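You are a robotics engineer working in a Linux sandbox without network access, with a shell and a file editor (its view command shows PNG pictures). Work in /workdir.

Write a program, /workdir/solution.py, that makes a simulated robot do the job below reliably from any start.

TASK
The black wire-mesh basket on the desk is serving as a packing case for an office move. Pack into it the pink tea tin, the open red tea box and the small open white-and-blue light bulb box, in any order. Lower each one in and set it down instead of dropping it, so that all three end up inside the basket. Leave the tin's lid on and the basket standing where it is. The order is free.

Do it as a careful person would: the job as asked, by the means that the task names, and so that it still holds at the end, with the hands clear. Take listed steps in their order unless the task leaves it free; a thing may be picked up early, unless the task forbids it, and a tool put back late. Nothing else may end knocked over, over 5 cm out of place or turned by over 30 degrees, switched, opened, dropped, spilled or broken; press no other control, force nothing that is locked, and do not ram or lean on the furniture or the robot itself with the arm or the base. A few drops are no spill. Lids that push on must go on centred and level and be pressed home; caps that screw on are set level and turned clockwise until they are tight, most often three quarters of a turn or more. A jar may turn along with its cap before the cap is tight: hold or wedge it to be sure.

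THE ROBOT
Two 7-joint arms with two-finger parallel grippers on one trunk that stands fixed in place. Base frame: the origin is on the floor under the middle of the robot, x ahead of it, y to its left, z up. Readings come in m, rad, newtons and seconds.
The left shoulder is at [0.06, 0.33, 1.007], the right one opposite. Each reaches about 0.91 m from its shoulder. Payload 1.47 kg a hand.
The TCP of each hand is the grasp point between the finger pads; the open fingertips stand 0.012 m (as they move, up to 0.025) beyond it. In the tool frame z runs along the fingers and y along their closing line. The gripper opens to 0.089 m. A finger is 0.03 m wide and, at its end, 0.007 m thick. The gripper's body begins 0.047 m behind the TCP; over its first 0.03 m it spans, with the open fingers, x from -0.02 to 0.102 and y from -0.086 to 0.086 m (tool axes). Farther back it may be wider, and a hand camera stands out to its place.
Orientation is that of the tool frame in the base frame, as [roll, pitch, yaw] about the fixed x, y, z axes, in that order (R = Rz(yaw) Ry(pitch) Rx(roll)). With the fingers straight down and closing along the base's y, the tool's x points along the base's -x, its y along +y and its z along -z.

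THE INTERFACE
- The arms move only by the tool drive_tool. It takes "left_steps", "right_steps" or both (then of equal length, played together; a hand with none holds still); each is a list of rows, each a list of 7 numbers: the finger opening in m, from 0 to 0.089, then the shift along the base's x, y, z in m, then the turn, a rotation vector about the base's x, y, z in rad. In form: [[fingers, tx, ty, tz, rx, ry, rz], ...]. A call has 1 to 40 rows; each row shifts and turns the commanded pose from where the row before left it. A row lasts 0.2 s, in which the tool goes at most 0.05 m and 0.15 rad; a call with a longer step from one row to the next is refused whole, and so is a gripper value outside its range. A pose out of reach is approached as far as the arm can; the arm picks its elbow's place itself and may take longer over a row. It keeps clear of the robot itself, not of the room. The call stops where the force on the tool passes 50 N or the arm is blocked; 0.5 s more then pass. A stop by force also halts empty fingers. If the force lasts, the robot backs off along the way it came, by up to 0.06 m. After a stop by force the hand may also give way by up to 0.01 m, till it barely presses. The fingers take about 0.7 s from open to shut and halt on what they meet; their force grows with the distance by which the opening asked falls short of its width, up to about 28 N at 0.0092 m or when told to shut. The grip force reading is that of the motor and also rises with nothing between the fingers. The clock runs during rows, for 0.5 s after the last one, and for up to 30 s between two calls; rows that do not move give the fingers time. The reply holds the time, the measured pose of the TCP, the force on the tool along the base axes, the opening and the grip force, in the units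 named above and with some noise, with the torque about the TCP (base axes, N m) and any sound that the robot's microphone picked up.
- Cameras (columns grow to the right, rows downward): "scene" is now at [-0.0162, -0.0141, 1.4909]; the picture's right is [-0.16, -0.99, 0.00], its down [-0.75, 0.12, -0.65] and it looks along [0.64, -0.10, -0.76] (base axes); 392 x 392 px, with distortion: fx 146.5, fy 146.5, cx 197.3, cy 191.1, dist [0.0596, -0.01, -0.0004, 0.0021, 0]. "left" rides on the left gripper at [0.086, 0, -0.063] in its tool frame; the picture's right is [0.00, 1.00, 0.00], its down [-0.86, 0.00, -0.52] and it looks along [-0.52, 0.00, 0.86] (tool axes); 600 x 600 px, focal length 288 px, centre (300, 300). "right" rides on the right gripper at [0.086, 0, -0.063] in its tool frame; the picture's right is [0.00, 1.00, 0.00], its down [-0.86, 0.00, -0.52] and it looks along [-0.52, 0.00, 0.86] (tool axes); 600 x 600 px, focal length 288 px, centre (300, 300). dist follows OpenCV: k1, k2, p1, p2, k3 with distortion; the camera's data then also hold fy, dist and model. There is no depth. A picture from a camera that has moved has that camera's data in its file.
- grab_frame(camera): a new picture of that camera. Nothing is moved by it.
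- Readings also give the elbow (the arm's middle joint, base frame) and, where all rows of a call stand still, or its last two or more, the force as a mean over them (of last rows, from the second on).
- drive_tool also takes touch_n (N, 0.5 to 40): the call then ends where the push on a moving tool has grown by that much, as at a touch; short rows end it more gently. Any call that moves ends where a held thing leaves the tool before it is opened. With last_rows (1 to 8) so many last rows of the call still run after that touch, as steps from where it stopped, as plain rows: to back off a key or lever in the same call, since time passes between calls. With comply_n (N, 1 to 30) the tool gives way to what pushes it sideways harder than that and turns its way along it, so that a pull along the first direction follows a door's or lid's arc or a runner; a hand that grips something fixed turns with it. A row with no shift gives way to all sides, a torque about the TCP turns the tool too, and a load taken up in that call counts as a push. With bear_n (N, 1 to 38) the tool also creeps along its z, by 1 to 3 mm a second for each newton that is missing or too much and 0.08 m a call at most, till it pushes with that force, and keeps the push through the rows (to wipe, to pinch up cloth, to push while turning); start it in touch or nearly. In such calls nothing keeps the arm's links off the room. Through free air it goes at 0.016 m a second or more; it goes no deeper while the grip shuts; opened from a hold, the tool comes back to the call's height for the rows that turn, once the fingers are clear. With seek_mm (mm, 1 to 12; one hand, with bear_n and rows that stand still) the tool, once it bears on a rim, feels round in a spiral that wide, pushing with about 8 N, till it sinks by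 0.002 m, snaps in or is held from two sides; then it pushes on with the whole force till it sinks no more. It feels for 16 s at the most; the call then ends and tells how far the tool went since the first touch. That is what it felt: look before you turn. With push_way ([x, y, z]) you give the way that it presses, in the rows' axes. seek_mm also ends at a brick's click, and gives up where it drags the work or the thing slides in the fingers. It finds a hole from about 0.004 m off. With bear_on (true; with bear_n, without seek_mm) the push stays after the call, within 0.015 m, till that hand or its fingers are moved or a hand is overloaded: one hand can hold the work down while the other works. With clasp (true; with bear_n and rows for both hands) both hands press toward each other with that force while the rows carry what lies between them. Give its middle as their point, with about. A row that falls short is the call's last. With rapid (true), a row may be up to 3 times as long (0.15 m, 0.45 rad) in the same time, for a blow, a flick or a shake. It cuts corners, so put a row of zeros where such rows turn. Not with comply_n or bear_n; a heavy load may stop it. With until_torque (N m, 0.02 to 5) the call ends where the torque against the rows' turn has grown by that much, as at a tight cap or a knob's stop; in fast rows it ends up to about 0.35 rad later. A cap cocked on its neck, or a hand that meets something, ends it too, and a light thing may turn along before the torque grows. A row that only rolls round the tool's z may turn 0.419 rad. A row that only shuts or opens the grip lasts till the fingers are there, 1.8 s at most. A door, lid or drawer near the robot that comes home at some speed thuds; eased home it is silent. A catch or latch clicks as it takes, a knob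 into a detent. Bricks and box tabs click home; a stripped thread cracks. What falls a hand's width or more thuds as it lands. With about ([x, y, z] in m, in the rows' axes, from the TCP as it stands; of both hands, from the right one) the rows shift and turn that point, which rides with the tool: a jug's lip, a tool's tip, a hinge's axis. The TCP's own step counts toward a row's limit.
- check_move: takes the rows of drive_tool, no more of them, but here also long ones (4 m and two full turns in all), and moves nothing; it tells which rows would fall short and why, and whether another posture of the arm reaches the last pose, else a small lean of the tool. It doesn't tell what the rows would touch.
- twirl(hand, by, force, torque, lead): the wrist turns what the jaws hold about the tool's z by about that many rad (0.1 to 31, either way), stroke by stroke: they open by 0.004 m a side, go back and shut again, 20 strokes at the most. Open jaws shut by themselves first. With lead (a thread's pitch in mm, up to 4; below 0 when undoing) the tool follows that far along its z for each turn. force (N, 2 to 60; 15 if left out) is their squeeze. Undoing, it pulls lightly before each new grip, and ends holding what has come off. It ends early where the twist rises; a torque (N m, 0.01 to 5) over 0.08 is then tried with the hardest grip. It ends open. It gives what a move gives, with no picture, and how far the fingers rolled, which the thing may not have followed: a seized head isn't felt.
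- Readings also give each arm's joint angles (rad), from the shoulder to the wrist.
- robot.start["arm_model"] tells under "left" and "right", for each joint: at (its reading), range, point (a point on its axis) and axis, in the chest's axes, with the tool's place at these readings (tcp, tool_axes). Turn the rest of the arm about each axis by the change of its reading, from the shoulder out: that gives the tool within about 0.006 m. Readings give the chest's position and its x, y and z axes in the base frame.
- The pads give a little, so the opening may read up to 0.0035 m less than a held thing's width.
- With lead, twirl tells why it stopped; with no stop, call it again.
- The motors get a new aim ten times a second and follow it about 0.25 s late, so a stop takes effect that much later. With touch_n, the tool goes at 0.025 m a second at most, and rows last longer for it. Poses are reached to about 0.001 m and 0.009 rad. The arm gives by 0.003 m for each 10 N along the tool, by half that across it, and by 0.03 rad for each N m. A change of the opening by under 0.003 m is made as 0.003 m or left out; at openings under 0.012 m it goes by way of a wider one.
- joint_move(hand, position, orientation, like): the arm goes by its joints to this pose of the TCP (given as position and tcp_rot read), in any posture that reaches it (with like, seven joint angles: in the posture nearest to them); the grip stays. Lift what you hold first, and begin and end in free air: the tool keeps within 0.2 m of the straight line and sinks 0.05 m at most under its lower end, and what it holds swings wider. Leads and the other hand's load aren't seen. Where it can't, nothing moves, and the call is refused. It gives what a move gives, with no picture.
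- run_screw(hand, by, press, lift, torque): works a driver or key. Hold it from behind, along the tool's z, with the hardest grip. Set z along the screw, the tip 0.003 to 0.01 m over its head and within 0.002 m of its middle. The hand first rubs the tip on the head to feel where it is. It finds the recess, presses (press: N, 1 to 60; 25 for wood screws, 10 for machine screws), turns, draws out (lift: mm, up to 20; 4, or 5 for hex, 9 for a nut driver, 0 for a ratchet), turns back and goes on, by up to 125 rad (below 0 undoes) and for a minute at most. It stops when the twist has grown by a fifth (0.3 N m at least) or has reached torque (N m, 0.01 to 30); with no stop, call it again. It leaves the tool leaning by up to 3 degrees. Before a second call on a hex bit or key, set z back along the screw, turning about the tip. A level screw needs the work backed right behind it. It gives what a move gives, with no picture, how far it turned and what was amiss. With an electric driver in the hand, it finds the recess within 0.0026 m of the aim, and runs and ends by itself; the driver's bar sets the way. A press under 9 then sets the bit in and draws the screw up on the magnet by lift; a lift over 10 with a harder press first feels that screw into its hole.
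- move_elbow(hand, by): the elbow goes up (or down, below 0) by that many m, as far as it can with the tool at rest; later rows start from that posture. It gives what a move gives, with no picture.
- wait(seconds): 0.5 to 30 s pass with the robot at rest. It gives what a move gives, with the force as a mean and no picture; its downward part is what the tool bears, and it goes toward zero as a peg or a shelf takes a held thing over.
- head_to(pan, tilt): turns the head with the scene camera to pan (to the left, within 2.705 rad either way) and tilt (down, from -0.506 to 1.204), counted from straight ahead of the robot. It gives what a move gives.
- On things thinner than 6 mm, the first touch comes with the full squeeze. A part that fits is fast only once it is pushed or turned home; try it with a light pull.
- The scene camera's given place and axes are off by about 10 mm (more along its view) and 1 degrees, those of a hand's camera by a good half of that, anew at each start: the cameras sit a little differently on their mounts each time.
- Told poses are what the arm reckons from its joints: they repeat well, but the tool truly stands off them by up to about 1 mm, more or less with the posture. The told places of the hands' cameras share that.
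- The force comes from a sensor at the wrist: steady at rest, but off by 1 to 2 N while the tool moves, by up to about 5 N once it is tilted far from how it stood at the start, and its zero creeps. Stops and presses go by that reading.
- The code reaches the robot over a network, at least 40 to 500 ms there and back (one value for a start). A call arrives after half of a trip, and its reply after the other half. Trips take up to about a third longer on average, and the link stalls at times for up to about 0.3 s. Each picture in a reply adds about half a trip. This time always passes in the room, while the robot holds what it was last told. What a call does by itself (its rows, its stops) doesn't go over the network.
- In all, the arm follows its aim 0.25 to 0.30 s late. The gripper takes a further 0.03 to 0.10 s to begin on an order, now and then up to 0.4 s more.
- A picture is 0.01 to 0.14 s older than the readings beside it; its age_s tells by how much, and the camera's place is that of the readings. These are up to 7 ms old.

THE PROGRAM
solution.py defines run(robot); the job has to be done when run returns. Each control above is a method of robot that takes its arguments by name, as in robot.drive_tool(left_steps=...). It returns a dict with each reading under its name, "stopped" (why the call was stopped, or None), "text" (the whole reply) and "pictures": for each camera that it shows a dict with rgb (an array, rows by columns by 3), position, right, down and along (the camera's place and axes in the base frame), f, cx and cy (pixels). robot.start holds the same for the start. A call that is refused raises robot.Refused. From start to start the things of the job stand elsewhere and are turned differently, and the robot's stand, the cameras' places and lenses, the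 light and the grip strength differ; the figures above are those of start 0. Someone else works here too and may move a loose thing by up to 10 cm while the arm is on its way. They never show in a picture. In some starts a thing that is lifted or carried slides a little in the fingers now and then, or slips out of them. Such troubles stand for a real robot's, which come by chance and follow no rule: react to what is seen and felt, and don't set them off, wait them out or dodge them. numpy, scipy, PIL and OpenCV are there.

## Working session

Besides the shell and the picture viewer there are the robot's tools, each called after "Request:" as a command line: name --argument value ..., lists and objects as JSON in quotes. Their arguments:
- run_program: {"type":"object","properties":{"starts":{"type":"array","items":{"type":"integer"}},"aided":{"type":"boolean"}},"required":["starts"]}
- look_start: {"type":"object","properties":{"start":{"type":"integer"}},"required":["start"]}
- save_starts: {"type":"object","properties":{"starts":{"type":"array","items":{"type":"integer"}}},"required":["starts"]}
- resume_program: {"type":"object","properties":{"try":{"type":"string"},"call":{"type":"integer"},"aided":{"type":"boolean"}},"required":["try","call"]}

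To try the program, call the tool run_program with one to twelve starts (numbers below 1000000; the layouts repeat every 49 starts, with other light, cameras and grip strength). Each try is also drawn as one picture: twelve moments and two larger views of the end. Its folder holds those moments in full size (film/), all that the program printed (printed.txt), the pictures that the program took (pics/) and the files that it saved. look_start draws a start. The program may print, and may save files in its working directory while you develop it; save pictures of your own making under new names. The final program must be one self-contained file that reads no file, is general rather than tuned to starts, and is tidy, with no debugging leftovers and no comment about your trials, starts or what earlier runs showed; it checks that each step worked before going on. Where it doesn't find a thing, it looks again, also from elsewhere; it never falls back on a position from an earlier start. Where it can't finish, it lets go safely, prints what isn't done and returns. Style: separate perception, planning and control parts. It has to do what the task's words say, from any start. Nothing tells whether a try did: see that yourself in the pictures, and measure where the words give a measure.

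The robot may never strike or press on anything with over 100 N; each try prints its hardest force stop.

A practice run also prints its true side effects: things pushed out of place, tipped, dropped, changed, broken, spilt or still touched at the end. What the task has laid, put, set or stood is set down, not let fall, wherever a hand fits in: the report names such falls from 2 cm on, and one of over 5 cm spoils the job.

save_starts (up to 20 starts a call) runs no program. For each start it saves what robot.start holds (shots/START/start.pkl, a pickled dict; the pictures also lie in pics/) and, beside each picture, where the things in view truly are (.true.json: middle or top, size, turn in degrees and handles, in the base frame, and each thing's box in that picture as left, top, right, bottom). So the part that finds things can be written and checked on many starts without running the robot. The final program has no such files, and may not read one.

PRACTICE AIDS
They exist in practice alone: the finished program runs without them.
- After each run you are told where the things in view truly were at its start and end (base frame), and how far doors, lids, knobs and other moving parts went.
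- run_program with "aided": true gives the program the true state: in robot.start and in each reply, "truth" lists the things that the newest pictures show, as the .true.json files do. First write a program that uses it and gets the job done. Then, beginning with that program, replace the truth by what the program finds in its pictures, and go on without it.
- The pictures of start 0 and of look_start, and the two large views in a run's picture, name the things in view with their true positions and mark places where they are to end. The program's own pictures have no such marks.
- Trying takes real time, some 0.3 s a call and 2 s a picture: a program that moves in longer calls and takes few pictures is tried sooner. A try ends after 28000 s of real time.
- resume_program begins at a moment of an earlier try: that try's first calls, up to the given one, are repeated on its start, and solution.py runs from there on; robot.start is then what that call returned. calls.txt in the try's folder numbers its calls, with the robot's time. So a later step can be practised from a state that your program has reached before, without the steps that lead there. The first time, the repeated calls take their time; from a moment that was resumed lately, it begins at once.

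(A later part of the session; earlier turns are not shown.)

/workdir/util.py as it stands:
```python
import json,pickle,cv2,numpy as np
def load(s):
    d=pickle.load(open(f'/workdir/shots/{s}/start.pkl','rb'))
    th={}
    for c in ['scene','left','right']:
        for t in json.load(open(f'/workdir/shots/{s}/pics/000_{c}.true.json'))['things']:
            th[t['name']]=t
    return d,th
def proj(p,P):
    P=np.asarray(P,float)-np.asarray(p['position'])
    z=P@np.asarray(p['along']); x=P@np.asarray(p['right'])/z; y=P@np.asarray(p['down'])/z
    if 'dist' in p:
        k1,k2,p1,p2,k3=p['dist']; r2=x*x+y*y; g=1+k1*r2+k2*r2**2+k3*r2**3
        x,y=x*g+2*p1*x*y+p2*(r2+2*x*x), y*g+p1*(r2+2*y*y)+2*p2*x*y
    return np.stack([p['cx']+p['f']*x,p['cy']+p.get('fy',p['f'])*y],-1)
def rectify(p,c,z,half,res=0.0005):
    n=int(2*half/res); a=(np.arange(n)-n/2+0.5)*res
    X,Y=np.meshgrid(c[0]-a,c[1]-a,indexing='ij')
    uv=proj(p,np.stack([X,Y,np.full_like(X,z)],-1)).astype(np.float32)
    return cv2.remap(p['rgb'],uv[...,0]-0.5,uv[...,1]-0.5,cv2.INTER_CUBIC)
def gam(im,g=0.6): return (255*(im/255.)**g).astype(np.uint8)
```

```bash
cd /workdir && cat src/b4_scene.py src/dev.py; cat fk.py; cat runs.py; ls runs | tail -30
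```

```text
class Clutter:
    """How high the rest of the desk's things stand: all space through which no view saw wood."""
    AREA, STEP = ((0.30, 0.98), (-0.95, 0.95)), 0.01

    def __init__(self, views, basket, boxes):
        self.edge = find_desk_edge(views)
        levels = np.arange(DESK, BASKET_RIM, 0.02)
        points = np.stack([plane_points(self.AREA, self.STEP, z) for z in levels])
        wood, covered = np.zeros(points.shape[:-1]), np.zeros(points.shape[:-1])
        for view in views:
            mask = Evidence(view, np.r_[basket, DESK], basket=basket).mask
            view.blank(mask, ring(basket, FOOT_RADIUS + 0.012, DESK + 0.015, 24))
            for box in boxes:
                view.blank(mask, box.points(CORNERS))
            pixels = view.project(points)
            landing = view.place + (points - view.place) * (view.place[2] - DESK) / (view.place[2] - points[..., 2:])
            telling = pick(mask, pixels) * (self.inland(landing) > 0.01)
            solid = pick(blur(view.colours[..., 0], 1.5), pixels)
            wood, covered = wood + telling * (solid < 0.6), covered + telling
        taken = np.cumprod((wood == 0) & (covered > 0), axis=0)
        self.height = DESK + 0.02 * ndimage.median_filter(taken.sum(0), 3)
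        self.margin = self.STEP * ndimage.distance_transform_edt(taken[0] == 0)

    def inland(self, points):
        """How far points lie beyond the desk's near edge."""
        return points[..., 0] - self.edge[0] - self.edge[1] * points[..., 1]

    def lookup(self, table, points):
        cells = [(points[..., i] - self.AREA[i][0]) / self.STEP for i in (0, 1)]
        return ndimage.map_coordinates(table, cells, order=1, mode="nearest")

    def dip(self, points):
        """How deep points lie under the top of the clutter."""
        return np.maximum(self.lookup(self.height, points) + 0.01 - points[..., 2], 0)

    def bare_round(self, spots):
        """Radius of the bare desk round each spot."""
        return self.lookup(self.margin, spots)


SURE_QUALITY, FAIR_QUALITY, BASKET_QUALITY, LEAST_QUALITY, GLIMPSE_QUALITY = 0.88, 0.70, 0.55, 0.48, 0.38
SAME_PLACE = 0.015


class Scene:
    """What is known of the desk: the basket's centre, a box for each thing that was found, and the clutter."""

    def __init__(self):
        self.basket, self.clutter = None, None
        self.boxes = {}
        self.lookalikes = {}
        self.mishaps = []

    def in_basket(self, box):
        return box.base > DESK + 0.002

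    def is_covered(self, box):
        return self.in_basket(box) and any(other.base > box.top - 0.02 for other in self.boxes.values())

    def others(self, name):
        return [box for other, box in self.boxes.items() if other != name]

    def note_mishap(self, station):
        self.mishaps.append(station)

    def mishaps_near(self, side, pose):
        return sum(station.side == side and np.all(np.abs(station.pose - pose) < (0.012, 0.012, 0.02, 0.3, 0.1))
                   for station in self.mishaps)

    def survey(self, views, least):
        """Takes in views of the whole desk."""
        quality, centre = find_basket(views, WORK_AREA)
        if quality > BASKET_QUALITY:
            self.basket = centre
            self.review(views, WORK_AREA, least)
            self.clutter = self.clutter or Clutter(views, self.basket, self.boxes.values())

    def follow_basket(self, views, radius):
        """Tells whether the views show the basket elsewhere; if so, its contents are taken to have gone along."""
        quality, centre = find_basket(views, area_round(self.basket, radius))
        shift = centre - self.basket
        if quality < BASKET_QUALITY or np.linalg.norm(shift) < 0.006:
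            return False
        self.basket = centre
        for name, box in self.boxes.items():
            if self.in_basket(box):
                self.boxes[name] = replace(box, x=box.x + shift[0], y=box.y + shift[1])
        return True

    def review(self, views, area, least):
        """Checks the things known within an area against new views, and seeks there those that are missing.
        A packed thing that the views don't show may just be covered, and is kept."""
        doubtful = [name for name, box in list(self.boxes.items())
                    if within(area, box.xy) and not self.is_covered(box) and not self.refit(name, views)]
        self.boxes = {name: box for name, box in self.boxes.items() if name not in doubtful or self.in_basket(box)}
        for name in (TIN, TEA, BULB):
            if name not in self.boxes:
                self.seek(name, views, area, least)
            elif name in doubtful:
                self.seek(name, views, area_round(self.basket, FOOT_RADIUS), least)

    def seek(self, name, views, area, least):
        """Seeks a thing on the desk and, once it has been seen before, in the basket."""
        others = self.others(name)
        levels = [DESK]
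        if name in self.lookalikes:
            levels += [BASKET_FLOOR] + [box.top for box in others if self.in_basket(box)]
        fits = [(quality - 0.2 * any(np.linalg.norm(box.xy - xy) < 0.03 for xy in self.lookalikes.get(name, ())), box)
                for base in levels for quality, box in candidates(name, views, area, base, others, self.basket)]
        quality, best = max(fits, key=lambda fit: fit[0], default=(0.0, None))
        if quality >= least:
            self.boxes[name] = best
            self.lookalikes.setdefault(name, [box.xy for _, box in fits if np.linalg.norm(box.xy - best.xy) > 0.12])

    def fitting(self, name, views):
        """A known thing's outline, the views' evidence about it, and its place."""
        box = self.boxes[name]
        evidences = [Evidence(view, box.middle, self.others(name), self.basket) for view in views]
        return Outline(name, box.size, box.base), evidences, np.array([box.x, box.y, box.yaw])

    def glimpses(self, name, views):
        """Whether close views, which hold only a part of a thing, agree with its known place."""
        outline, evidences, known = self.fitting(name, views)
        return outline.quality(evidences, outline.settle(evidences, known, (0.002, 0.001)))[0] > GLIMPSE_QUALITY

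    def locate(self, name, views):
        """Where the views best show a thing near its known place: box, distance from that place, quality."""
        outline, evidences, known = self.fitting(name, views)
        place = outline.settle(evidences, known)
        steps = np.arange(-0.11, 0.111, 0.004)
        around = place + grid(steps, steps, (0,))
        rival = outline.settle(evidences, around[np.argmax(outline.support(evidences, around, 0.003, 4))])
        here, there = outline.support(evidences, np.array([place, rival]), 0.001, 16)
        place = rival if there > here + 0.1 else place
        return outline.box(place), np.linalg.norm((place - known)[:2]), outline.quality(evidences, place)[0]

    def refit(self, name, views, leeway=SAME_PLACE):
        """Brings a thing's box up to date, if the views show it about where it was thought to be."""
        box, distance, quality = self.locate(name, views)
        confirmed = distance < leeway and quality > LEAST_QUALITY
        if confirmed:
            self.boxes[name] = box
        return confirmed

    def moved_neighbour(self, name, views):
        """The name of a thing on the desk near this one that the views clearly show out of its place, or None."""
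        for other, box in self.boxes.items():
            if other != name and not self.in_basket(box) and np.linalg.norm(box.xy - self.boxes[name].xy) < 0.3:
                _, distance, quality = self.locate(other, views)
                if distance > SAME_PLACE and quality > SURE_QUALITY:
                    return other
        return None


# ---- development recorder
import pickle, traceback, time as _time
class Recorder:
    def __init__(s, robot):
        s.r = robot; s.start = robot.start; s.Refused = robot.Refused; s.log = [('start', {}, s.strip(robot.start))]; s.t = 0; s.truth = {}
    def strip(s, r):
        r = dict(r)
        if 'pictures' in r: r['pictures'] = {c: {k: v for k, v in p.items() if k != 'rgb'} for c, p in r['pictures'].items()}
        return r
    def __getattr__(s, n):
        def f(**k):
            r = getattr(s.r, n)(**k); s.log.append((n, k, s.strip(r))); s.t = r.get('time') or s.t
            if 'truth' in r and n == 'grab_frame': s.truth.update({t['name']: t for t in r['truth']})
            if r.get('stopped') and 'changed by as much' not in r['stopped']: note('STOP', r['stopped'][:150])
            for l in r.get('text', '').split('\n'):
                if l.startswith('heard') or 'short' in l: note(l[:200])
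            return r
        return f
def note(*a): print(f'{REC.t:6.1f} #{len(REC.log)-1}', *a, file=DEV)
def show(x):
    if isinstance(x, Box): return f'Box({x.x:.3f},{x.y:.3f},{np.degrees(x.yaw):.0f},h{x.size[2]},b{x.base:.3f})'
    if isinstance(x, Station): return f'{x.side}{np.round(x.pose,3)} d{x.grip.depth:.4f} a{x.grip.ahead:.3f} cost{x.cost:.1f}'
    if isinstance(x, Move): return f'{x.kind} tw{x.twist:.2f} c{x.cost:.1f} '+show(x.grasp)
    if isinstance(x, Hand): return f'{x.side}@{np.round(x.position,3)} gap{x.gap}'
    if isinstance(x, (list, tuple)): return '[' + ','.join(map(show, x)) + ']'
    if isinstance(x, View): return 'v'
    if isinstance(x, (float, np.ndarray)): return str(np.round(x, 3))
    return str(x)
def err(sc, n):
    if n not in sc.boxes: return 'nobox'
    b = sc.boxes[n]; t = REC.truth.get(n)
    return show(b) + (f" err{np.round((b.xy-t['centre'][:2])*1000)} tilt{t['tilt']} z{t['centre'][2]}" if t else '')
def trace(cls, name, after=None):
    f = getattr(cls, name)
    def g(self, *a, **k):
        r = f(self, *a, **k); note(name, show([x for x in a if not isinstance(x, list)]), '->', show(r), after(self, *a) if after else ''); return r
    setattr(cls, name, g)
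trace(Scene, 'refit', lambda s, n, *a: err(s, n)); trace(Scene, 'seek', lambda s, n, *a: err(s, n)); trace(Scene, 'survey', lambda s, *a: show(s.basket))
trace(Scene, 'follow_basket', lambda s, *a: show(s.basket)); trace(Job, 'next_move'); trace(Job, 'lower'); trace(Job, 'close_on'); trace(Job, 'tip'); trace(Scene, 'locate'); trace(Scene, 'glimpses')
_cand = candidates
def candidates(*a):
    r = _cand(*a); note('  cand', a[0], round(a[3], 3), show(r[:4])); return r
_sb = Setback.__init__
def _init(s, what, spot): note('SETBACK', what, show(spot)); _sb(s, what, spot)
Setback.__init__ = _init
_run = run
def run(robot):
    global REC, DEV
    REC = Recorder(robot); DEV = open('dev.txt', 'w', buffering=1)
    try: _run(REC)
    except Exception: print(traceback.format_exc()[-900:])
    finally: pickle.dump(REC.log, open('log.pkl', 'wb'))
import pickle,numpy as np
from scipy.spatial.transform import Rotation as Rot
from util import load
d,_=load(0);AM=d['arm_model']
def fk(h,q):
    m=AM[h];P=np.array(m['point']+[m['tcp']]);A=np.array(m['axis']);
    for i in range(7):
        r=Rot.from_rotvec(A[i]*(q[i]-m['at'][i]));P[i+1:]=P[i]+r.apply(P[i+1:]-P[i]);
        if i<6:A[i+1:]=r.apply(A[i+1:])
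    return P+[0,0,1.007],A
def describe(h,r):
    q=r[h+'_joint angles'];P,A=fk(h,q);S=P[0];E=P[3];W=P[4]
    ax=(W-S)/np.linalg.norm(W-S);e=E-S;e-=ax*(e@ax);up=np.array([0,0,1.])-ax*ax[2];sw=np.degrees(np.arctan2(np.cross(up,e)@ax,up@e))
    return f"{h} tcp {np.round(P[7],3)} W {np.round(W,3)} |SW| {np.linalg.norm(W-S):.3f} swivel {sw:.0f} fore slope {np.degrees(np.arcsin(abs(A[4][2]))):.0f} q {np.round(q,2)}"
if __name__=='__main__':
    for run in ('003','004'):
        log=pickle.load(open(f'runs/{run}_start0/log.pkl','rb'));last=None
        for h,t,r in log:
            if 'pictures' in r or t.startswith(('close','lift','put','open','down 0.0')):continue
            print(t,describe(h,r))
import pickle,glob,cv2,numpy as np
def shots(run):
    """list of dicts: side, pic (with rgb), reading, truth"""
    log=pickle.load(open(f'/workdir/runs/{run}/log.pkl','rb'))
    files=[f for f in sorted(glob.glob(f'/workdir/runs/{run}/pics/*.png')) if not f.split('/')[-1].startswith('000')]
    out=[];last=log[0][2]
    for n,k,r in log:
        if n=='grab_frame':
            f=files[len(out)];assert k['camera'] in f
            pic=dict(r['pictures'][k['camera']]);pic['rgb']=cv2.imread(f)[...,::-1].copy()
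            out.append(dict(side=k['camera'],pic=pic,reading=last,truth={t['name']:t for t in r.get('truth',[])},file=f))
        elif 'time' in r: last=r
    return out
022_start18
022_start19
022_start21
022_start23
022_start26
022_start27
022_start28
022_start29
022_start4
022_start8
023_start22
023_start3
023_start30
023_start32
023_start33
023_start34
023_start35
023_start9
024_start149
024_start199
024_start249
024_start299
024_start349
024_start36
024_start37
024_start38
024_start399
024_start449
024_start49
024_start99
```

```bash
cd /workdir && cat > tq1.py <<'E'
import pickle,glob,sys,numpy as np
from fk import *
print({h:np.round(AM[h]['range'],2).tolist() for h in ('left','right')})
for h in ('left','right'): print(h, np.round(AM[h]['axis'],2).tolist(), np.round(AM[h]['at'],2))
for f in sorted(glob.glob('runs/02[1-4]_*/log.pkl')):
    log=pickle.load(open(f,'rb'))
    out=[]
    for h in ('left','right'):
        Q=np.array([r[h+'_joint angles'] for n,k,r in log if h+'_joint angles' in r])
        E=np.array([r[h+'_elbow'] for n,k,r in log if h+'_elbow' in r])
        out.append(f"{h[0]} q1[{Q[:,0].min():5.2f},{Q[:,0].max():5.2f}] q2[{Q[:,1].min():5.2f},{Q[:,1].max():5.2f}] q3[{Q[:,2].min():5.2f},{Q[:,2].max():5.2f}] ez{E[:,2].min():.2f}")
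    print(f.split('/')[1].ljust(13),' | '.join(out))
E
python3 tq1.py
```

```text
{'left': [[-3.05, 3.05], [-2.02, 2.06], [-3.05, 3.05], [-0.05, 3.16], [-3.05, 3.05], [-1.66, 3.11], [-3.05, 3.05]], 'right': [[-3.05, 3.05], [-2.02, 2.06], [-3.05, 3.05], [-0.05, 3.16], [-3.05, 3.05], [-1.66, 3.11], [-3.05, 3.05]]}
left [[0.0, 0.0, -1.0], [0.72, 0.69, 0.0], [0.01, -0.01, -1.0], [0.79, 0.61, 0.0], [-0.58, 0.76, -0.3], [0.79, 0.61, 0.0], [-0.0, 0.0, 1.0]] [ 0.81 -0.01  0.11  1.28  0.    1.88 -2.23]
right [[0.0, 0.0, 1.0], [-0.92, 0.39, 0.0], [-0.23, -0.55, 0.8], [-0.73, 0.64, 0.23], [0.65, 0.56, 0.51], [-0.65, 0.76, -0.0], [0.0, 0.0, -1.0]] [ 1.17 -0.64 -0.39  1.62 -0.27  2.11 -2.43]
021_start1    l q1[-0.61, 0.90] q2[-1.01, 0.69] q3[-0.66, 0.52] ez1.20 | r q1[-0.12, 1.26] q2[-1.07, 0.98] q3[-0.97, 0.15] ez1.13
021_start11   l q1[-0.87, 0.79] q2[-1.02, 0.29] q3[-0.66, 0.74] ez1.21 | r q1[-0.86, 0.90] q2[-1.01, 0.84] q3[-0.73, 0.98] ez1.17
021_start13   l q1[-0.90, 0.80] q2[-1.00, 0.86] q3[-0.67, 0.85] ez1.17 | r q1[-1.33, 1.40] q2[-1.03, 0.88] q3[-1.00, 1.15] ez1.15
021_start14   l q1[-0.81, 0.92] q2[-1.01, 0.39] q3[-0.83, 0.47] ez1.21 | r q1[-0.42, 0.91] q2[-1.00, 0.85] q3[-0.74, 0.51] ez1.16
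021_start15   l q1[-0.70, 0.73] q2[-1.01, 0.70] q3[-0.59, 0.86] ez1.20 | r q1[-1.20, 1.22] q2[-1.03, 1.01] q3[-0.95, 1.09] ez1.12
021_start2    l q1[-0.47, 0.66] q2[-1.01, 0.78] q3[-0.68, 0.71] ez1.19 | r q1[-1.16, 0.95] q2[-1.01, 1.24] q3[-0.76, 1.43] ez1.08
021_start21   l q1[-0.53, 0.73] q2[-1.01, 0.38] q3[-0.62, 0.56] ez1.21 | r q1[-1.21, 0.94] q2[-1.01, 0.88] q3[-0.74, 0.50] ez1.16
021_start3    l q1[-0.41, 0.83] q2[-1.02, 0.71] q3[-0.71, 0.58] ez1.20 | r q1[-0.26, 1.26] q2[-1.02, 0.64] q3[-0.95, 0.25] ez1.20
021_start5    l q1[-0.74, 0.49] q2[-1.01, 0.68] q3[-0.44, 0.73] ez1.21 | r q1[-0.81, 1.23] q2[-1.02, 0.81] q3[-0.94, 0.87] ez1.18
021_start7    l q1[-0.91, 1.14] q2[-1.02, 0.93] q3[-0.93, 1.04] ez1.15 | r q1[-0.52, 0.78] q2[-1.00, 0.89] q3[-0.63, 0.30] ez1.15
021_start8    l q1[-0.68, 0.68] q2[-1.01, 0.38] q3[-0.57, 0.67] ez1.21 | r q1[-0.29, 1.18] q2[-1.02, 0.77] q3[-0.97, 0.49] ez1.18
021_start9    l q1[-0.59, 0.74] q2[-1.01, 0.67] q3[-0.58, 0.73] ez1.21 | r q1[-0.38, 1.37] q2[-1.03, 0.64] q3[-0.98,-0.03] ez1.20
022_start14   l q1[-0.29, 0.92] q2[-1.01, 0.14] q3[-0.82, 0.47] ez1.21 | r q1[-0.56, 0.91] q2[-1.00, 0.89] q3[-0.74, 0.39] ez1.15
022_start16   l q1[-1.11, 0.84] q2[-1.02, 0.89] q3[-0.64, 0.84] ez1.15 | r q1[-1.39, 0.51] q2[-1.07, 0.76] q3[-0.37, 0.91] ez1.19
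022_start18   l q1[-2.39, 0.74] q2[-1.01, 1.03] q3[-0.60, 2.67] ez1.14 | r q1[-0.87, 0.93] q2[-1.01, 1.04] q3[-0.73, 0.79] ez1.12
022_start19   l q1[-0.83, 0.84] q2[-1.01, 1.00] q3[-0.61, 0.41] ez1.12 | r q1[-0.58, 0.75] q2[-1.01, 0.92] q3[-0.58, 0.36] ez1.14
022_start21   l q1[-0.52, 0.73] q2[-1.02, 0.44] q3[-0.63, 0.58] ez1.21 | r q1[-0.85, 0.94] q2[-1.01, 0.95] q3[-0.75, 0.72] ez1.14
022_start23   l q1[-2.48, 0.90] q2[-1.01, 1.05] q3[-0.68, 2.68] ez1.13 | r q1[-0.52, 0.93] q2[-1.01, 0.86] q3[-0.63, 0.41] ez1.16
022_start26   l q1[-0.38, 0.86] q2[-1.01, 0.04] q3[-0.74, 0.20] ez1.21 | r q1[-0.91, 1.28] q2[-1.03, 0.91] q3[-0.99, 0.59] ez1.15
022_start27   l q1[-0.61, 0.75] q2[-1.02, 0.84] q3[-0.55, 0.38] ez1.16 | r q1[-0.48, 1.35] q2[-1.03, 0.83] q3[-0.99, 0.89] ez1.17
022_start28   l q1[-0.62, 0.67] q2[-1.01, 0.81] q3[-0.56, 0.81] ez1.18 | r q1[-0.44, 1.18] q2[-1.02, 0.67] q3[-0.93, 0.22] ez1.20
022_start29   l q1[-1.06, 0.28] q2[-1.04, 0.28] q3[-0.25, 1.33] ez1.20 | r q1[-0.43, 1.29] q2[-1.03, 0.88] q3[-0.99, 0.36] ez1.15
022_start4    l q1[-1.06, 0.86] q2[-1.01, 0.35] q3[-0.72, 0.90] ez1.21 | r q1[-0.59, 1.79] q2[-1.09, 1.00] q3[-0.98, 0.28] ez1.12
022_start8    l q1[-1.24, 0.68] q2[-1.02, 0.34] q3[-0.51, 0.98] ez1.21 | r q1[-0.72, 1.18] q2[-1.02, 0.97] q3[-0.94, 0.70] ez1.13
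023_start22   l q1[-0.69, 1.27] q2[-1.03, 0.85] q3[-0.97, 0.45] ez1.16 | r q1[-2.03, 0.72] q2[-1.01, 1.14] q3[-0.56, 2.68] ez1.12
023_start3    l q1[-0.42, 0.83] q2[-1.02, 0.64] q3[-0.97, 0.43] ez1.21 | r q1[-0.26, 1.26] q2[-1.02, 0.65] q3[-0.96, 0.29] ez1.21
023_start30   l q1[-0.58, 0.79] q2[-1.01, 0.81] q3[-0.59, 0.47] ez1.17 | r q1[-0.69, 1.01] q2[-1.02, 0.67] q3[-0.79, 0.27] ez1.21
023_start32   l q1[-0.81, 1.22] q2[-1.02, 0.89] q3[-0.90, 0.45] ez1.15 | r q1[ 0.04, 1.87] q2[-1.13, 0.82] q3[-0.99,-0.30] ez1.17
023_start33   l q1[-0.61, 0.91] q2[-1.03, 0.91] q3[-0.56, 0.38] ez1.15 | r q1[-0.15, 1.25] q2[-1.02, 0.79] q3[-0.94, 0.37] ez1.18
023_start34   l q1[-1.41, 0.99] q2[-1.02, 1.03] q3[-0.68, 0.70] ez1.12 | r q1[-0.58, 0.74] q2[-1.01,-0.15] q3[-0.56, 0.36] ez1.21
023_start35   l q1[-2.59, 0.67] q2[-1.04, 1.39] q3[-0.63, 2.70] ez1.05 | r q1[-0.45, 0.99] q2[-1.02, 0.59] q3[-0.80, 0.21] ez1.21
023_start9    l q1[-1.31, 0.74] q2[-1.01, 0.78] q3[-0.58, 1.00] ez1.19 | r q1[-0.37, 1.37] q2[-1.03, 0.65] q3[-0.98, 0.14] ez1.20
024_start149  l q1[-0.46, 0.63] q2[-1.01, 0.45] q3[-0.67, 0.45] ez1.21 | r q1[-0.60, 1.06] q2[-1.01, 0.84] q3[-0.83, 0.44] ez1.17
024_start199  l q1[-0.67, 0.68] q2[-1.01, 0.77] q3[-0.51, 0.80] ez1.19 | r q1[-0.28, 1.26] q2[-1.03, 0.65] q3[-0.95, 0.29] ez1.20
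024_start249  l q1[-2.39, 0.45] q2[-1.01, 0.97] q3[-0.44, 2.67] ez1.21 | r q1[-3.06,-0.10] q2[-1.45, 0.27] q3[-0.37, 1.92] ez1.04
024_start299  l q1[-0.69, 0.54] q2[-1.02, 0.72] q3[-0.47, 0.81] ez1.20 | r q1[-0.83, 1.34] q2[-1.03, 0.81] q3[-0.98, 0.90] ez1.18
024_start349  l q1[-0.81, 0.79] q2[-1.02, 0.95] q3[-0.59, 0.60] ez1.14 | r q1[-0.60, 0.68] q2[-1.01, 0.93] q3[-0.54, 0.59] ez1.14
024_start36   l q1[-0.02, 1.41] q2[-1.04, 0.90] q3[-1.02, 0.24] ez1.15 | r q1[-0.53, 1.19] q2[-1.02, 0.91] q3[-0.91, 0.60] ez1.15
024_start37   l q1[-0.59, 0.72] q2[-1.01, 1.07] q3[-0.57, 0.55] ez1.11 | r q1[-0.26, 1.32] q2[-1.03, 0.97] q3[-0.98, 0.37] ez1.13
024_start38   l q1[-0.64, 0.74] q2[-1.01, 0.75] q3[-0.59, 0.85] ez1.20 | r q1[-0.21, 1.15] q2[-1.02, 0.93] q3[-1.00, 0.06] ez1.15
024_start399  l q1[-0.56, 0.86] q2[-1.01, 0.94] q3[-0.65, 0.58] ez1.14 | r q1[-0.60, 3.06] q2[-1.34, 0.89] q3[-1.86, 0.37] ez1.06
024_start449  l q1[-0.17, 1.62] q2[-1.11, 0.37] q3[-0.96,-0.05] ez1.18 | r q1[-0.88, 0.95] q2[-1.01, 1.02] q3[-0.75, 0.82] ez1.12
024_start49   l q1[-1.09, 0.45] q2[-1.03, 0.91] q3[-0.48, 1.06] ez1.16 | r q1[-0.20, 3.06] q2[-1.20, 1.03] q3[-2.77, 0.05] ez1.14
024_start99   l q1[-0.52, 0.92] q2[-1.01, 0.69] q3[-0.65, 0.65] ez1.20 | r q1[ 0.10, 1.56] q2[-1.14, 0.85] q3[-1.05,-0.04] ez1.16
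```

```bash
cd /workdir && cat > tq2.py <<'E'
import pickle,glob,sys,numpy as np
from fk import *
def seq(run,h,thr=1.5):
    log=pickle.load(open(f'runs/{run}/log.pkl','rb'));last=None;prev=None
    print('==',run,h)
    for i,(n,k,r) in enumerate(log):
        if h+'_joint angles' not in r: continue
        q=np.array(r[h+'_joint angles'])
        line=f"#{i} n{len(k.get(h+'_steps',[]))} p{np.round(r[h+'_position'],2)} e{np.round(r[h+'_elbow'],2)} q{np.round(q[:4],2)} g{r[h+'_finger_gap']:.3f}"
        if last is not None and abs(q[0]-last[0])>0.5 and max(abs(q[0]),abs(last[0]))>thr:
            print('   ',prev);print(' ->',line)
        last=q;prev=line
for a in sys.argv[1:]:
    seq(*a.split(':'))
E
python3 tq2.py 022_start18:left 022_start23:left 023_start22:right 023_start35:left 024_start249:left 024_start249:right 024_start399:right 024_start49:right 022_start4:right 023_start32:right
```

```text
== 022_start18 left
    #37 n6 p[ 0.55 -0.08  1.19] e[0.25 0.25 1.22] q[0.16 0.68 1.21 0.82] g0.076
 -> #39 n29 p[0.3  0.47 1.22] e[-0.08  0.49  1.21] q[-2.39  0.96  2.67  1.89] g0.076
== 022_start23 left
    #133 n2 p[0.63 0.17 1.19] e[0.25 0.34 1.24] q[-0.28  0.61  1.16  0.84] g0.080
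 -> #135 n19 p[0.3  0.47 1.22] e[-0.09  0.48  1.22] q[-2.48  0.93  2.68  1.9 ] g0.080
== 023_start22 right
    #127 n4 p[0.59 0.12 1.19] e[ 0.28 -0.26  1.2 ] q[0.09 0.84 1.42 0.82] g0.089
 -> #129 n23 p[ 0.3  -0.47  1.22] e[-0.03 -0.56  1.18] q[-2.03  1.11  2.68  1.86] g0.089
== 023_start35 left
    #57 n7 p[0.45 0.19 1.19] e[0.21 0.54 1.16] q[-1.14  1.08  1.98  1.58] g0.089
 -> #59 n25 p[0.5  0.18 1.19] e[0.12 0.3  1.3 ] q[-2.16 -0.05  2.45  1.35] g0.089
== 024_start249 left
    #36 n7 p[0.48 0.08 1.19] e[0.21 0.35 1.26] q[-0.49  0.49  1.55  1.2 ] g0.088
 -> #38 n22 p[0.3  0.47 1.22] e[-0.08  0.5   1.21] q[-2.39  0.97  2.67  1.9 ] g0.088
== 024_start249 right
    #38 n0 p[ 0.3  -0.47  1.22] e[-0.06 -0.24  1.27] q[-0.64 -0.69  0.04  1.94] g0.089
 -> #39 n14 p[0.5  0.08 1.19] e[ 0.14 -0.14  1.22] q[-1.71 -0.73  1.78  0.82] g0.089
    #57 n6 p[ 0.56 -0.19  1.19] e[ 0.2  -0.19  1.23] q[-2.05 -0.7   1.65  0.91] g0.076
 -> #59 n10 p[ 0.47 -0.51  1.19] e[ 0.11 -0.34  1.3 ] q[-1.47 -0.04  1.02  1.42] g0.080
    #77 n5 p[ 0.52 -0.19  1.19] e[ 0.14 -0.24  1.28] q[-1.81 -0.33  1.78  1.24] g0.080
 -> #79 n10 p[ 0.56 -0.44  1.19] e[ 0.22 -0.28  1.25] q[-2.52 -0.54  1.71  1.06] g0.089
    #86 n3 p[ 0.55 -0.4   0.86] e[ 0.21 -0.19  1.22] q[-2.11 -0.69  1.81  2.05] g0.082
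 -> #87 n20 p[ 0.58 -0.52  0.83] e[ 0.35 -0.36  1.04] q[-3.06 -1.45  1.55  1.13] g0.082
    #97 n13 p[ 0.58 -0.51  1.19] e[ 0.29 -0.33  1.2 ] q[-2.91 -0.91  1.21  0.78] g0.089
 -> #98 n7 p[ 0.42 -0.58  1.18] e[ 0.26 -0.16  1.15] q[-2.32 -1.2   0.7   2.02] g0.089
    #100 n5 p[ 0.61 -0.51  1.18] e[ 0.27 -0.19  1.16] q[-2.38 -1.14  0.97  1.61] g0.089
 -> #102 n5 p[ 0.5  -0.35  1.18] e[ 0.17 -0.08  1.12] q[-1.88 -1.31  0.65  2.02] g0.089
    #102 n5 p[ 0.5  -0.35  1.18] e[ 0.17 -0.08  1.12] q[-1.88 -1.31  0.65  2.02] g0.089
 -> #104 n16 p[ 0.58 -0.5   1.19] e[ 0.27 -0.32  1.22] q[-2.85 -0.74  1.6   0.82] g0.089
    #112 n13 p[ 0.58 -0.5   1.19] e[ 0.27 -0.32  1.22] q[-2.85 -0.75  1.58  0.81] g0.074
 -> #113 n26 p[ 0.55 -0.19  1.19] e[ 0.23 -0.17  1.19] q[-2.2  -1.    1.01  0.96] g0.074
== 024_start399 right
    #167 n0 p[ 0.3  -0.47  1.22] e[-0.09 -0.46  1.23] q[ 0.58 -0.9  -0.45  1.9 ] g0.089
 -> #168 n30 p[ 0.59 -0.07  1.19] e[ 0.28 -0.35  1.2 ] q[ 2.83 -0.84 -1.56  0.84] g0.080
    #193 n1 p[ 0.58 -0.12  1.22] e[ 0.29 -0.37  1.2 ] q[ 2.76 -0.93 -1.21  0.83] g0.080
 -> #195 n25 p[ 0.53 -0.25  1.18] e[ 0.09 -0.52  1.23] q[ 1.55 -0.82 -0.83  1.97] g0.089
    #195 n25 p[ 0.53 -0.25  1.18] e[ 0.09 -0.52  1.23] q[ 1.55 -0.82 -0.83  1.97] g0.089
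 -> #197 n5 p[ 0.61 -0.06  1.18] e[ 0.21 -0.4   1.26] q[ 2.39 -0.56 -1.49  1.5 ] g0.089
    #199 n5 p[ 0.42 -0.02  1.18] e[ 0.16 -0.47  1.25] q[ 1.96 -0.73 -0.81  1.99] g0.089
 -> #201 n11 p[ 0.3  -0.47  1.22] e[-0.01 -0.57  1.17] q[ 1.18 -1.15 -0.46  1.84] g0.089
== 024_start49 right
    #85 n4 p[ 0.4  -0.35  1.18] e[-0.11 -0.44  1.22] q[ 0.52 -0.92 -0.3   2.3 ] g0.089
 -> #87 n7 p[ 0.5  -0.54  1.19] e[ 0.13 -0.44  1.27] q[ 1.71 -0.39 -1.76  1.19] g0.089
    #113 n13 p[ 0.52 -0.37  1.19] e[ 0.12 -0.35  1.3 ] q[ 2.02 -0.06 -2.06  1.36] g0.064
 -> #114 n9 p[ 0.54 -0.08  1.19] e[ 0.24 -0.3   1.24] q[ 3.06 -0.57 -2.02  0.84] g0.064
    #122 n2 p[ 0.54 -0.08  1.19] e[ 0.24 -0.3   1.24] q[ 3.06 -0.59 -1.98  0.83] g0.080
 -> #124 n11 p[ 0.3  -0.47  1.22] e[ 0.02 -0.58  1.16] q[ 1.34 -1.2  -0.42  1.82] g0.080
== 022_start4 right
    #1 n0 p[ 0.22 -0.23  1.34] e[ 0.1  -0.44  1.28] q[ 1.79 -0.58 -0.39  1.19] g0.089
 -> #2 n16 p[ 0.43 -0.46  1.23] e[ 0.05 -0.5   1.25] q[ 1.25 -0.72 -0.98  1.44] g0.089
== 023_start32 right
    #1 n0 p[ 0.43 -0.33  1.23] e[ 0.15 -0.5   1.23] q[ 1.87 -0.82 -0.86  1.41] g0.089
 -> #2 n16 p[ 0.43 -0.46  1.23] e[ 0.05 -0.5   1.25] q[ 1.24 -0.71 -0.99  1.44] g0.089
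```

```bash
cd /workdir && cp -r src old/src_v4 && cat > solution.py <<'E'
import numpy as np
def run(robot):
    r=robot.start
    h='right'
    def show(t,r): print(t, r.get('time'), np.round(r[h+'_position'],3), np.round(r[h+'_tcp_rot'],3), np.round(r[h+'_joint angles'],2), np.round(r[h+'_elbow'],2), r[h+'_finger_gap'], r.get('stopped'))
    if h+'_position' not in r: r=robot.wait(seconds=0.5)
    show('before',r)
    q=np.array(r[h+'_joint angles']); p=np.array(r[h+'_position'])
    b=np.arctan2(p[1]+0.33,p[0]-0.06)
    like=[float(b),0.3,0.0,float(q[3]),0.0,float(q[5]),float(q[6])]
    try:
        r=robot.joint_move(hand=h,position=r[h+'_position'],orientation=r[h+'_tcp_rot'],like=like)
        print(r['text'][:600])
    except robot.Refused as e: print('refused',e)
    show('after',r)
    g=float(r[h+'_finger_gap'])
    r=robot.wait(seconds=0.5);show('wait',r)
E
grep -n "^ *\(77\|78\|79\|80\)\b" runs/024_start249/calls.txt | cut -c1-150; grep -n "^ *\(16[6-9]\|170\)\b" runs/024_start399/calls.txt | cut -c1-150; head -3 runs/024_start249/calls.txt | cut -c1-200
```

```text
77:77 196.4 s drive_tool
78:78 196.5 s grab_frame
79:79 200.1 s drive_tool
80:80 202.1 s drive_tool
166:166 339.1 s grab_frame
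167:167 346.9 s drive_tool
168:168 353.7 s drive_tool
169:169 356.8 s drive_tool
170:170 356.8 s grab_frame
1 5.8 s drive_tool
2 13.0 s drive_tool
3 13.1 s grab_frame
```

Request:
resume_program --try "024_start249" --call 79 --aided true

```text
start 249: the program ran to its end; ended at 205 s after 2 calls; force stops 0; side effects: none; picture: runs/025_start249/film.png
truly, at the start (base frame, m): tea tin middle [0.554, -0.411, 0.806], turned -165.0 degrees; waste paper basket middle [0.543, -0.193, 0.895], turned 167.0 degrees; tea box middle [0.486, -0.532, 0.789], turned -27.0 degrees; light bulb box middle [0.56, 0.211, 0.809], turned 68.0 degrees
truly, at the end (base frame, m): tea tin middle [0.554, -0.411, 0.806], turned -165.0 degrees; waste paper basket middle [0.542, -0.193, 0.895], turned 167.0 degrees; tea box middle [0.557, -0.188, 0.914], turned -3.0 degrees; light bulb box middle [0.558, -0.188, 0.813], turned 179.0 degrees; lid middle [0.554, -0.411, 0.857], turned -165.0 degrees; flask lid middle [0.7, -0.72, 0.922], turned -90.0 degrees
truly, parts that move: control key slides from 0 (shut) to 1 (open) mm: -0 at the start, -0 to -0 on the way, -0 at the end; function key slides from 0 (shut) to 1 (open) mm: -0 at the start, -0 to -0 on the way, -0 at the end; touchpad slides from 0 (shut) to 1 (open) mm: -0 at the start, -0 to -0 on the way, -0 at the end; menu key slides from 0 (shut) to 1 (open) mm: -0 at the start, -0 to -0 on the way, -0 at the end; alt key slides from 0 (shut) to 1 (open) mm: -0 at the start, -0 to -0 on the way, -0 at the end; shift key slides from 0 (shut) to 1 (open) mm: -0 at the start, -0 to -0 on the way, -0 at the end; letter z key slides from 0 (shut) to 1 (open) mm: -0 at the start, -0 to -0 on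 the way, -0 at the end; space bar slides from 0 (shut) to 1 (open) mm: -0 at the start, -0 to -0 on the way, -0 at the end
before 200.1 [ 0.555 -0.44   1.189] [ 3.14   0.01  -1.323] [-2.52 -0.54  1.71  1.06  0.58  1.94  0.77] [ 0.22 -0.28  1.25] 0.0889 None
time: 203.7
left_position: [0.2997, 0.4681, 1.2214]
left_tcp_rot: [3.14, -0.206, 0.295]
left_wrist_force: [0.3, 0.0, 0.1]
left_wrist_torque: [-0.01, 0.03, 0.01]
left_finger_gap: 0.0885
left_gripper_force: 0.1
left_joint angles: [-2.382, 0.967, 2.674, 1.892, -0.56, 1.936, 0.482]
left_elbow: [-0.0791, 0.495, 1.2121]
right_position: [0.5557, -0.4395, 1.1892]
right_tcp_rot: [3.138, 0.012, -1.319]
right_wrist_force: [0.5, -0.4, 0.1]
right_wrist_torque: [0.05, 0.07, 0.0]
right_finger_gap: 0.0889
right_gripper_force: 0.0
right_joint angles: [-0.031, 0.243, -0.251, 1.093, 0.072, 1.822, 1.061]
right_el
after 203.7 [ 0.556 -0.44   1.189] [ 3.138  0.012 -1.319] [-0.03  0.24 -0.25  1.09  0.07  1.82  1.06] [ 0.18 -0.35  1.28] 0.0889 None
wait 204.8 [ 0.555 -0.44   1.189] [ 3.14   0.012 -1.319] [-0.03  0.24 -0.25  1.1   0.07  1.82  1.06] [ 0.18 -0.35  1.28] 0.0889 None
```

Request:
resume_program --try "024_start399" --call 168 --aided true

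```text
start 399: the program ran to its end; ended at 359 s after 2 calls; force stops 0; side effects: none; picture: runs/026_start399/film.png
truly, at the start (base frame, m): tea tin middle [0.644, -0.253, 0.806], turned -37.0 degrees; waste paper basket middle [0.597, 0.169, 0.895], turned 179.0 degrees; tea box middle [0.484, -0.371, 0.789], turned 14.0 degrees; light bulb box middle [0.496, 0.542, 0.809], turned -21.0 degrees
truly, at the end (base frame, m): tea tin middle [0.594, 0.173, 0.912], turned -28.0 degrees; waste paper basket middle [0.597, 0.169, 0.895], turned 179.0 degrees; tea box middle [0.578, -0.029, 0.789], turned -26.0 degrees; light bulb box middle [0.596, 0.174, 0.813], turned 0.0 degrees; lid middle [0.543, 0.173, 0.912], turned -28.0 degrees
truly, parts that move: camera card door turns from 0 (shut) to 110 (open) degrees: 0 at the start, 0 to 0 on the way, 0 at the end; camera power dial turns from 0 (shut) to 60 (open) degrees: 0 at the start, 0 to 0 on the way, 0 at the end; top pedestal drawer slides from 0 (shut) to 455 (open) mm: 0 at the start, 0 to 0 on the way, 0 at the end; touchpad slides from 0 (shut) to 1 (open) mm: -0 at the start, -0 to -0 on the way, -0 at the end; function key slides from 0 (shut) to 1 (open) mm: -0 at the start, -0 to -0 on the way, -0 at the end; shift key slides from 0 (shut) to 1 (open) mm: -0 at the start, -0 to -0 on the way, -0 at the end; space bar slides from 0 (shut) to 1 (open) mm: -0 at the start, -0 to -0 on the way, -0 at the end; letter c key slides from 0 (shut) to 1 (open) mm: -0 at the start, -0 to -0 on the way, -0 at the end
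before 353.7 [ 0.592 -0.073  1.19 ] [ 2.768 -0.173  2.821] [ 2.83 -0.84 -1.56  0.84 -0.63  1.8  -2.  ] [ 0.28 -0.35  1.2 ] 0.0801 None
time: 358.3
left_position: [0.3006, 0.4705, 1.2206]
left_tcp_rot: [-3.141, -0.199, 0.302]
left_wrist_force: [-0.2, -0.7, 0.3]
left_wrist_torque: [0.11, 0.0, 0.04]
left_finger_gap: 0.0887
left_gripper_force: 0.1
left_joint angles: [-0.243, -0.7, -0.161, 1.934, -0.089, 1.702, -0.094]
left_elbow: [-0.087, 0.3021, 1.2641]
right_position: [0.5919, -0.0729, 1.1909]
right_tcp_rot: [2.767, -0.173, 2.817]
right_wrist_force: [-0.1, 0.0, 0.1]
right_wrist_torque: [-0.01, -0.01, -0.01]
right_finger_gap: 0.0801
right_gripper_force: 0.0
right_joint angles: [0.195, 0.459, 0.145, 0.86, 0.339, 1.719, -2.393]
ri
after 358.3 [ 0.592 -0.073  1.191] [ 2.767 -0.173  2.817] [ 0.2   0.46  0.14  0.86  0.34  1.72 -2.39] [ 0.23 -0.29  1.25] 0.0801 None
wait 359.3 [ 0.592 -0.073  1.191] [ 2.768 -0.173  2.817] [ 0.2   0.46  0.14  0.86  0.34  1.72 -2.39] [ 0.23 -0.29  1.25] 0.0801 None
```

View /workdir/runs/025_start249/film.png

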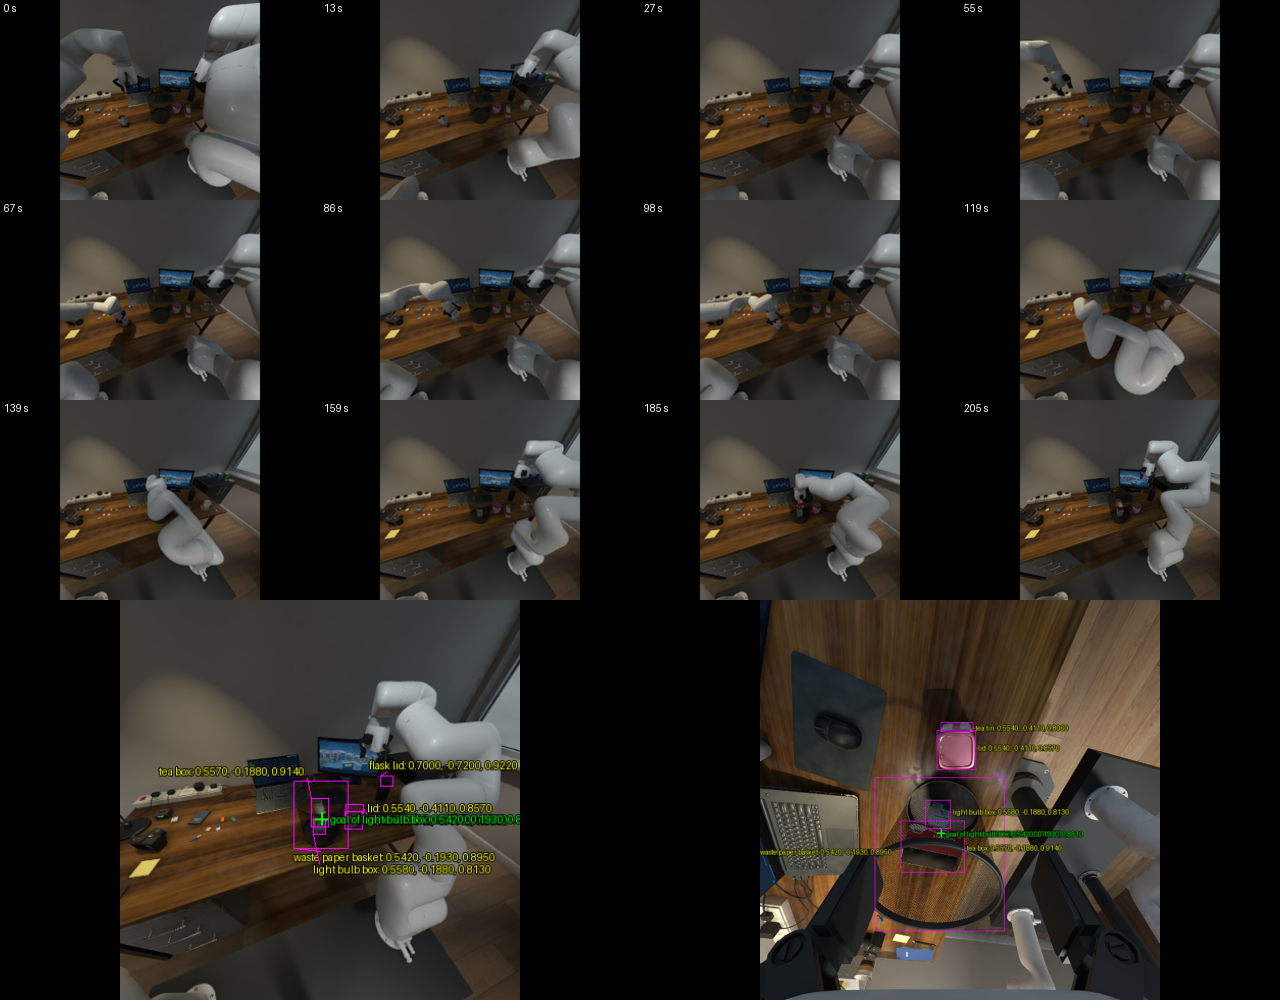

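```bash
cd /workdir && cat > tq3.py <<'E'
import pickle,glob,sys,numpy as np
# sum |q1|+|q3| at high poses, and the worst that followed before the next high pose
rows=[]
for f in sorted(glob.glob('runs/0[12]*/log.pkl')):
    if f.split('/')[1][:3]<'016': continue
    log=pickle.load(open(f,'rb'))
    for h in ('left','right'):
        cur=None
        for i,(n,k,r) in enumerate(log):
            if h+'_joint angles' not in r or h+'_steps' not in k: continue
            q=np.array(r[h+'_joint angles']);s=abs(q[0])+abs(q[2]);z=r[h+'_position'][2]
            if z>1.17:
                if cur and cur['n']: rows.append(cur)
                cur=dict(run=f.split('/')[1],h=h,i=i,q=q,s=s,worst=0,n=0,wq=None)
            elif cur:
                cur['n']+=1
                if s>cur['worst']: cur['worst']=s;cur['wq']=q
s=np.array([r['s'] for r in rows]);w=np.array([r['worst'] for r in rows])
print(len(rows));print(np.histogram(s,[0,.5,1,1.5,1.8,2,2.2,2.4,2.6,3,4,7]))
for r in rows:
    if r['s']>1.8 or r['worst']>2.2: print(r['run'],r['h'],r['i'],round(r['s'],2),np.round(r['q'][:4],2),'->',round(r['worst'],2),np.round(r['wq'][:4],2))
E
python3 tq3.py
```

```text
684
(array([200, 292, 123,  16,   8,   8,   2,   1,   3,  13,  18]), array([0. , 0.5, 1. , 1.5, 1.8, 2. , 2.2, 2.4, 2.6, 3. , 4. , 7. ]))
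016_start27 right 90 2.8 [ 1.37  0.47 -1.43  1.13] -> 3.3 [ 1.74  0.55 -1.56  1.84]
016_start28 right 62 2.06 [ 1.12 -0.28 -0.94  1.54] -> 2.54 [ 1.24 -0.11 -1.29  2.4 ]
016_start28 right 74 2.36 [ 1.22 -0.26 -1.14  1.47] -> 3.76 [ 1.79 -0.39 -1.97  2.36]
016_start28 right 83 2.08 [ 1.08  0.59 -0.99  0.83] -> 2.23 [ 1.26  0.7  -0.97  1.41]
016_start29 left 41 1.95 [-0.83  0.14  1.12  1.31] -> 1.98 [-0.89  0.15  1.08  2.15]
016_start29 left 50 2.39 [-0.71  0.46  1.68  1.3 ] -> 2.71 [-0.96  0.63  1.74  1.95]
016_start30 left 101 4.64 [-2.07 -0.49  2.57  0.86] -> 4.56 [-1.96 -0.77  2.6   1.53]
016_start30 left 110 4.67 [-2.37 -0.55  2.3   0.88] -> 4.86 [-2.46 -0.74  2.4   0.86]
016_start32 right 62 3.58 [ 2.37 -0.5  -1.21  1.44] -> 4.48 [ 2.64 -0.79 -1.84  2.17]
018_start17 right 20 0.07 [-0.05  0.43 -0.02  0.84] -> 5.99 [-2.99  0.32  3.    2.62]
018_start17 right 63 4.79 [-2.32 -0.46  2.47  0.87] -> 4.7 [-2.18 -0.54  2.52  1.75]
018_start17 right 72 5.07 [-2.46 -0.44  2.61  0.88] -> 4.81 [-2.27 -0.54  2.54  1.67]
018_start17 right 83 4.23 [-2.16 -0.09  2.07  1.34] -> 4.6 [-2.31 -0.35  2.29  2.25]
018_start17 right 102 4.0 [-2.07 -0.13  1.94  1.33] -> 4.44 [-2.23 -0.42  2.2   2.21]
018_start17 right 114 4.62 [-2.3  -0.49  2.32  0.89] -> 4.52 [-2.21 -0.53  2.31  1.2 ]
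018_start17 right 125 4.69 [-2.86 -0.7   1.83  0.82] -> 4.72 [-2.68 -1.06  2.04  1.48]
018_start17 right 142 4.75 [-2.88 -0.7   1.88  0.8 ] -> 4.75 [-2.7  -1.06  2.06  1.46]
018_start17 right 151 4.59 [-2.28 -0.51  2.31  0.87] -> 4.58 [-2.29 -0.58  2.29  0.88]
020_start0 right 75 1.75 [ 0.82 -0.37 -0.94  1.57] -> 3.38 [ 1.46 -0.3  -1.92  2.48]
020_start22 right 52 0.74 [-0.02  0.5   0.72  0.85] -> 2.42 [-1.15  0.71  1.27  1.86]
020_start25 right 52 1.02 [ 0.36  0.52 -0.65  0.83] -> 2.94 [ 1.7  -0.09 -1.24  2.19]
020_start25 right 67 3.48 [ 1.57  0.74 -1.91  1.38] -> 3.48 [ 1.75  0.99 -1.73  2.04]
020_start25 right 84 3.82 [ 1.73  0.83 -2.09  1.51] -> 3.74 [ 1.91  1.12 -1.83  2.18]
020_start25 right 101 3.85 [ 1.75  0.84 -2.1   1.52] -> 3.77 [ 1.94  1.12 -1.83  2.19]
020_start25 right 110 2.62 [ 1.25  0.78 -1.37  0.84] -> 2.76 [ 1.46  0.99 -1.3   1.36]
020_start25 right 121 3.46 [ 1.55  0.06 -1.91  1.44] -> 4.07 [ 1.9  -0.43 -2.16  2.31]
020_start25 right 130 2.61 [ 1.23  0.79 -1.38  0.82] -> 2.78 [ 1.42  0.95 -1.36  1.23]
020_start31 right 86 1.95 [-1.13 -0.34  0.82  1.6 ] -> 2.43 [-1.25  0.16  1.18  2.52]
020_start31 right 106 3.86 [-1.58  0.47  2.28  1.62] -> 3.71 [-1.64  0.56  2.07  2.36]
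020_start31 right 115 3.99 [-1.93 -0.59  2.06  0.84] -> 4.05 [-1.96 -0.66  2.09  0.84]
021_start2 right 73 1.41 [-0.42  0.63  0.98  0.8 ] -> 2.42 [-1.13  1.07  1.3   1.2 ]
022_start29 left 19 2.14 [-0.81  0.24  1.33  1.32] -> 2.33 [-1.01  0.12  1.32  2.  ]
023_start22 right 94 0.74 [-0.02  0.49  0.72  0.87] -> 2.39 [-1.13  0.71  1.25  1.84]
023_start32 right 146 2.02 [ 1.34 -0.05 -0.68  1.51] -> 2.04 [ 1.33 -0.   -0.72  2.2 ]
023_start32 right 155 1.97 [ 1.28  0.56 -0.69  0.86] -> 2.01 [ 1.35  0.65 -0.67  1.23]
023_start35 left 49 3.12 [-1.14  1.09  1.98  1.58] -> 3.01 [-1.27  1.28  1.74  2.  ]
023_start35 left 59 4.61 [-2.16 -0.05  2.45  1.35] -> 4.81 [-2.21  0.12  2.6   2.35]
023_start35 left 68 4.77 [-2.14 -0.44  2.62  0.9 ] -> 4.66 [-2.03 -0.59  2.63  1.66]
023_start9 left 40 1.88 [-1.16  0.47  0.73  1.  ] -> 1.88 [-1.24  0.52  0.64  1.89]
023_start9 left 54 1.9 [-1.16  0.49  0.74  0.99] -> 1.97 [-1.26  0.46  0.7   1.77]
023_start9 left 68 1.94 [-1.18  0.48  0.76  1.  ] -> 2.0 [-1.28  0.47  0.72  1.77]
023_start9 left 82 1.97 [-1.18  0.5   0.79  0.98] -> 2.04 [-1.3   0.49  0.74  1.76]
023_start9 left 96 2.0 [-1.2   0.49  0.81  1.  ] -> 2.08 [-1.31  0.49  0.76  1.76]
023_start9 left 105 1.82 [-1.31  0.04  0.51  1.62] -> 1.76 [-1.25  0.17  0.51  2.04]
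024_start249 left 28 2.07 [-0.48  0.52  1.59  1.19] -> 2.46 [-0.8   0.65  1.66  1.87]
024_start249 right 39 3.49 [-1.71 -0.73  1.78  0.82] -> 3.32 [-1.4  -1.03  1.92  1.65]
024_start249 right 48 3.55 [-1.97 -0.68  1.58  0.99] -> 3.44 [-1.66 -0.96  1.78  1.93]
024_start249 right 59 2.48 [-1.47 -0.04  1.02  1.42] -> 2.58 [-1.5   0.12  1.08  2.3 ]
024_start249 right 68 3.6 [-1.81 -0.33  1.79  1.24] -> 3.36 [-1.58 -0.3   1.78  2.03]
024_start249 right 79 4.23 [-2.52 -0.54  1.71  1.06] -> 4.69 [-3.06 -1.29  1.63  1.1 ]
024_start249 right 104 4.44 [-2.85 -0.74  1.6   0.82] -> 4.17 [-2.43 -1.2   1.74  1.81]
024_start249 right 113 3.22 [-2.2  -1.    1.01  0.96] -> 3.06 [-2.08 -1.13  0.98  1.22]
024_start399 right 168 4.39 [ 2.83 -0.84 -1.56  0.84] -> 4.8 [ 2.94 -1.34 -1.86  1.06]
024_start399 right 187 4.08 [ 2.85 -1.   -1.23  0.83] -> 4.23 [ 2.89 -1.12 -1.33  0.84]
024_start49 right 75 2.04 [ 0.77  0.16 -1.27  1.32] -> 2.22 [ 0.93  0.06 -1.3   2.11]
024_start49 right 87 3.47 [ 1.71 -0.39 -1.76  1.19] -> 3.63 [ 1.6  -0.56 -2.04  2.22]
024_start49 right 105 4.1 [ 2.04 -0.06 -2.06  1.36] -> 4.46 [ 2.18 -0.38 -2.28  2.27]
024_start49 right 114 5.08 [ 3.06 -0.57 -2.02  0.84] -> 4.79 [ 2.87 -0.54 -1.92  1.12]
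024_start99 right 105 2.03 [ 1.06  0.5  -0.97  0.88] -> 2.48 [ 1.43  0.35 -1.05  1.71]
```

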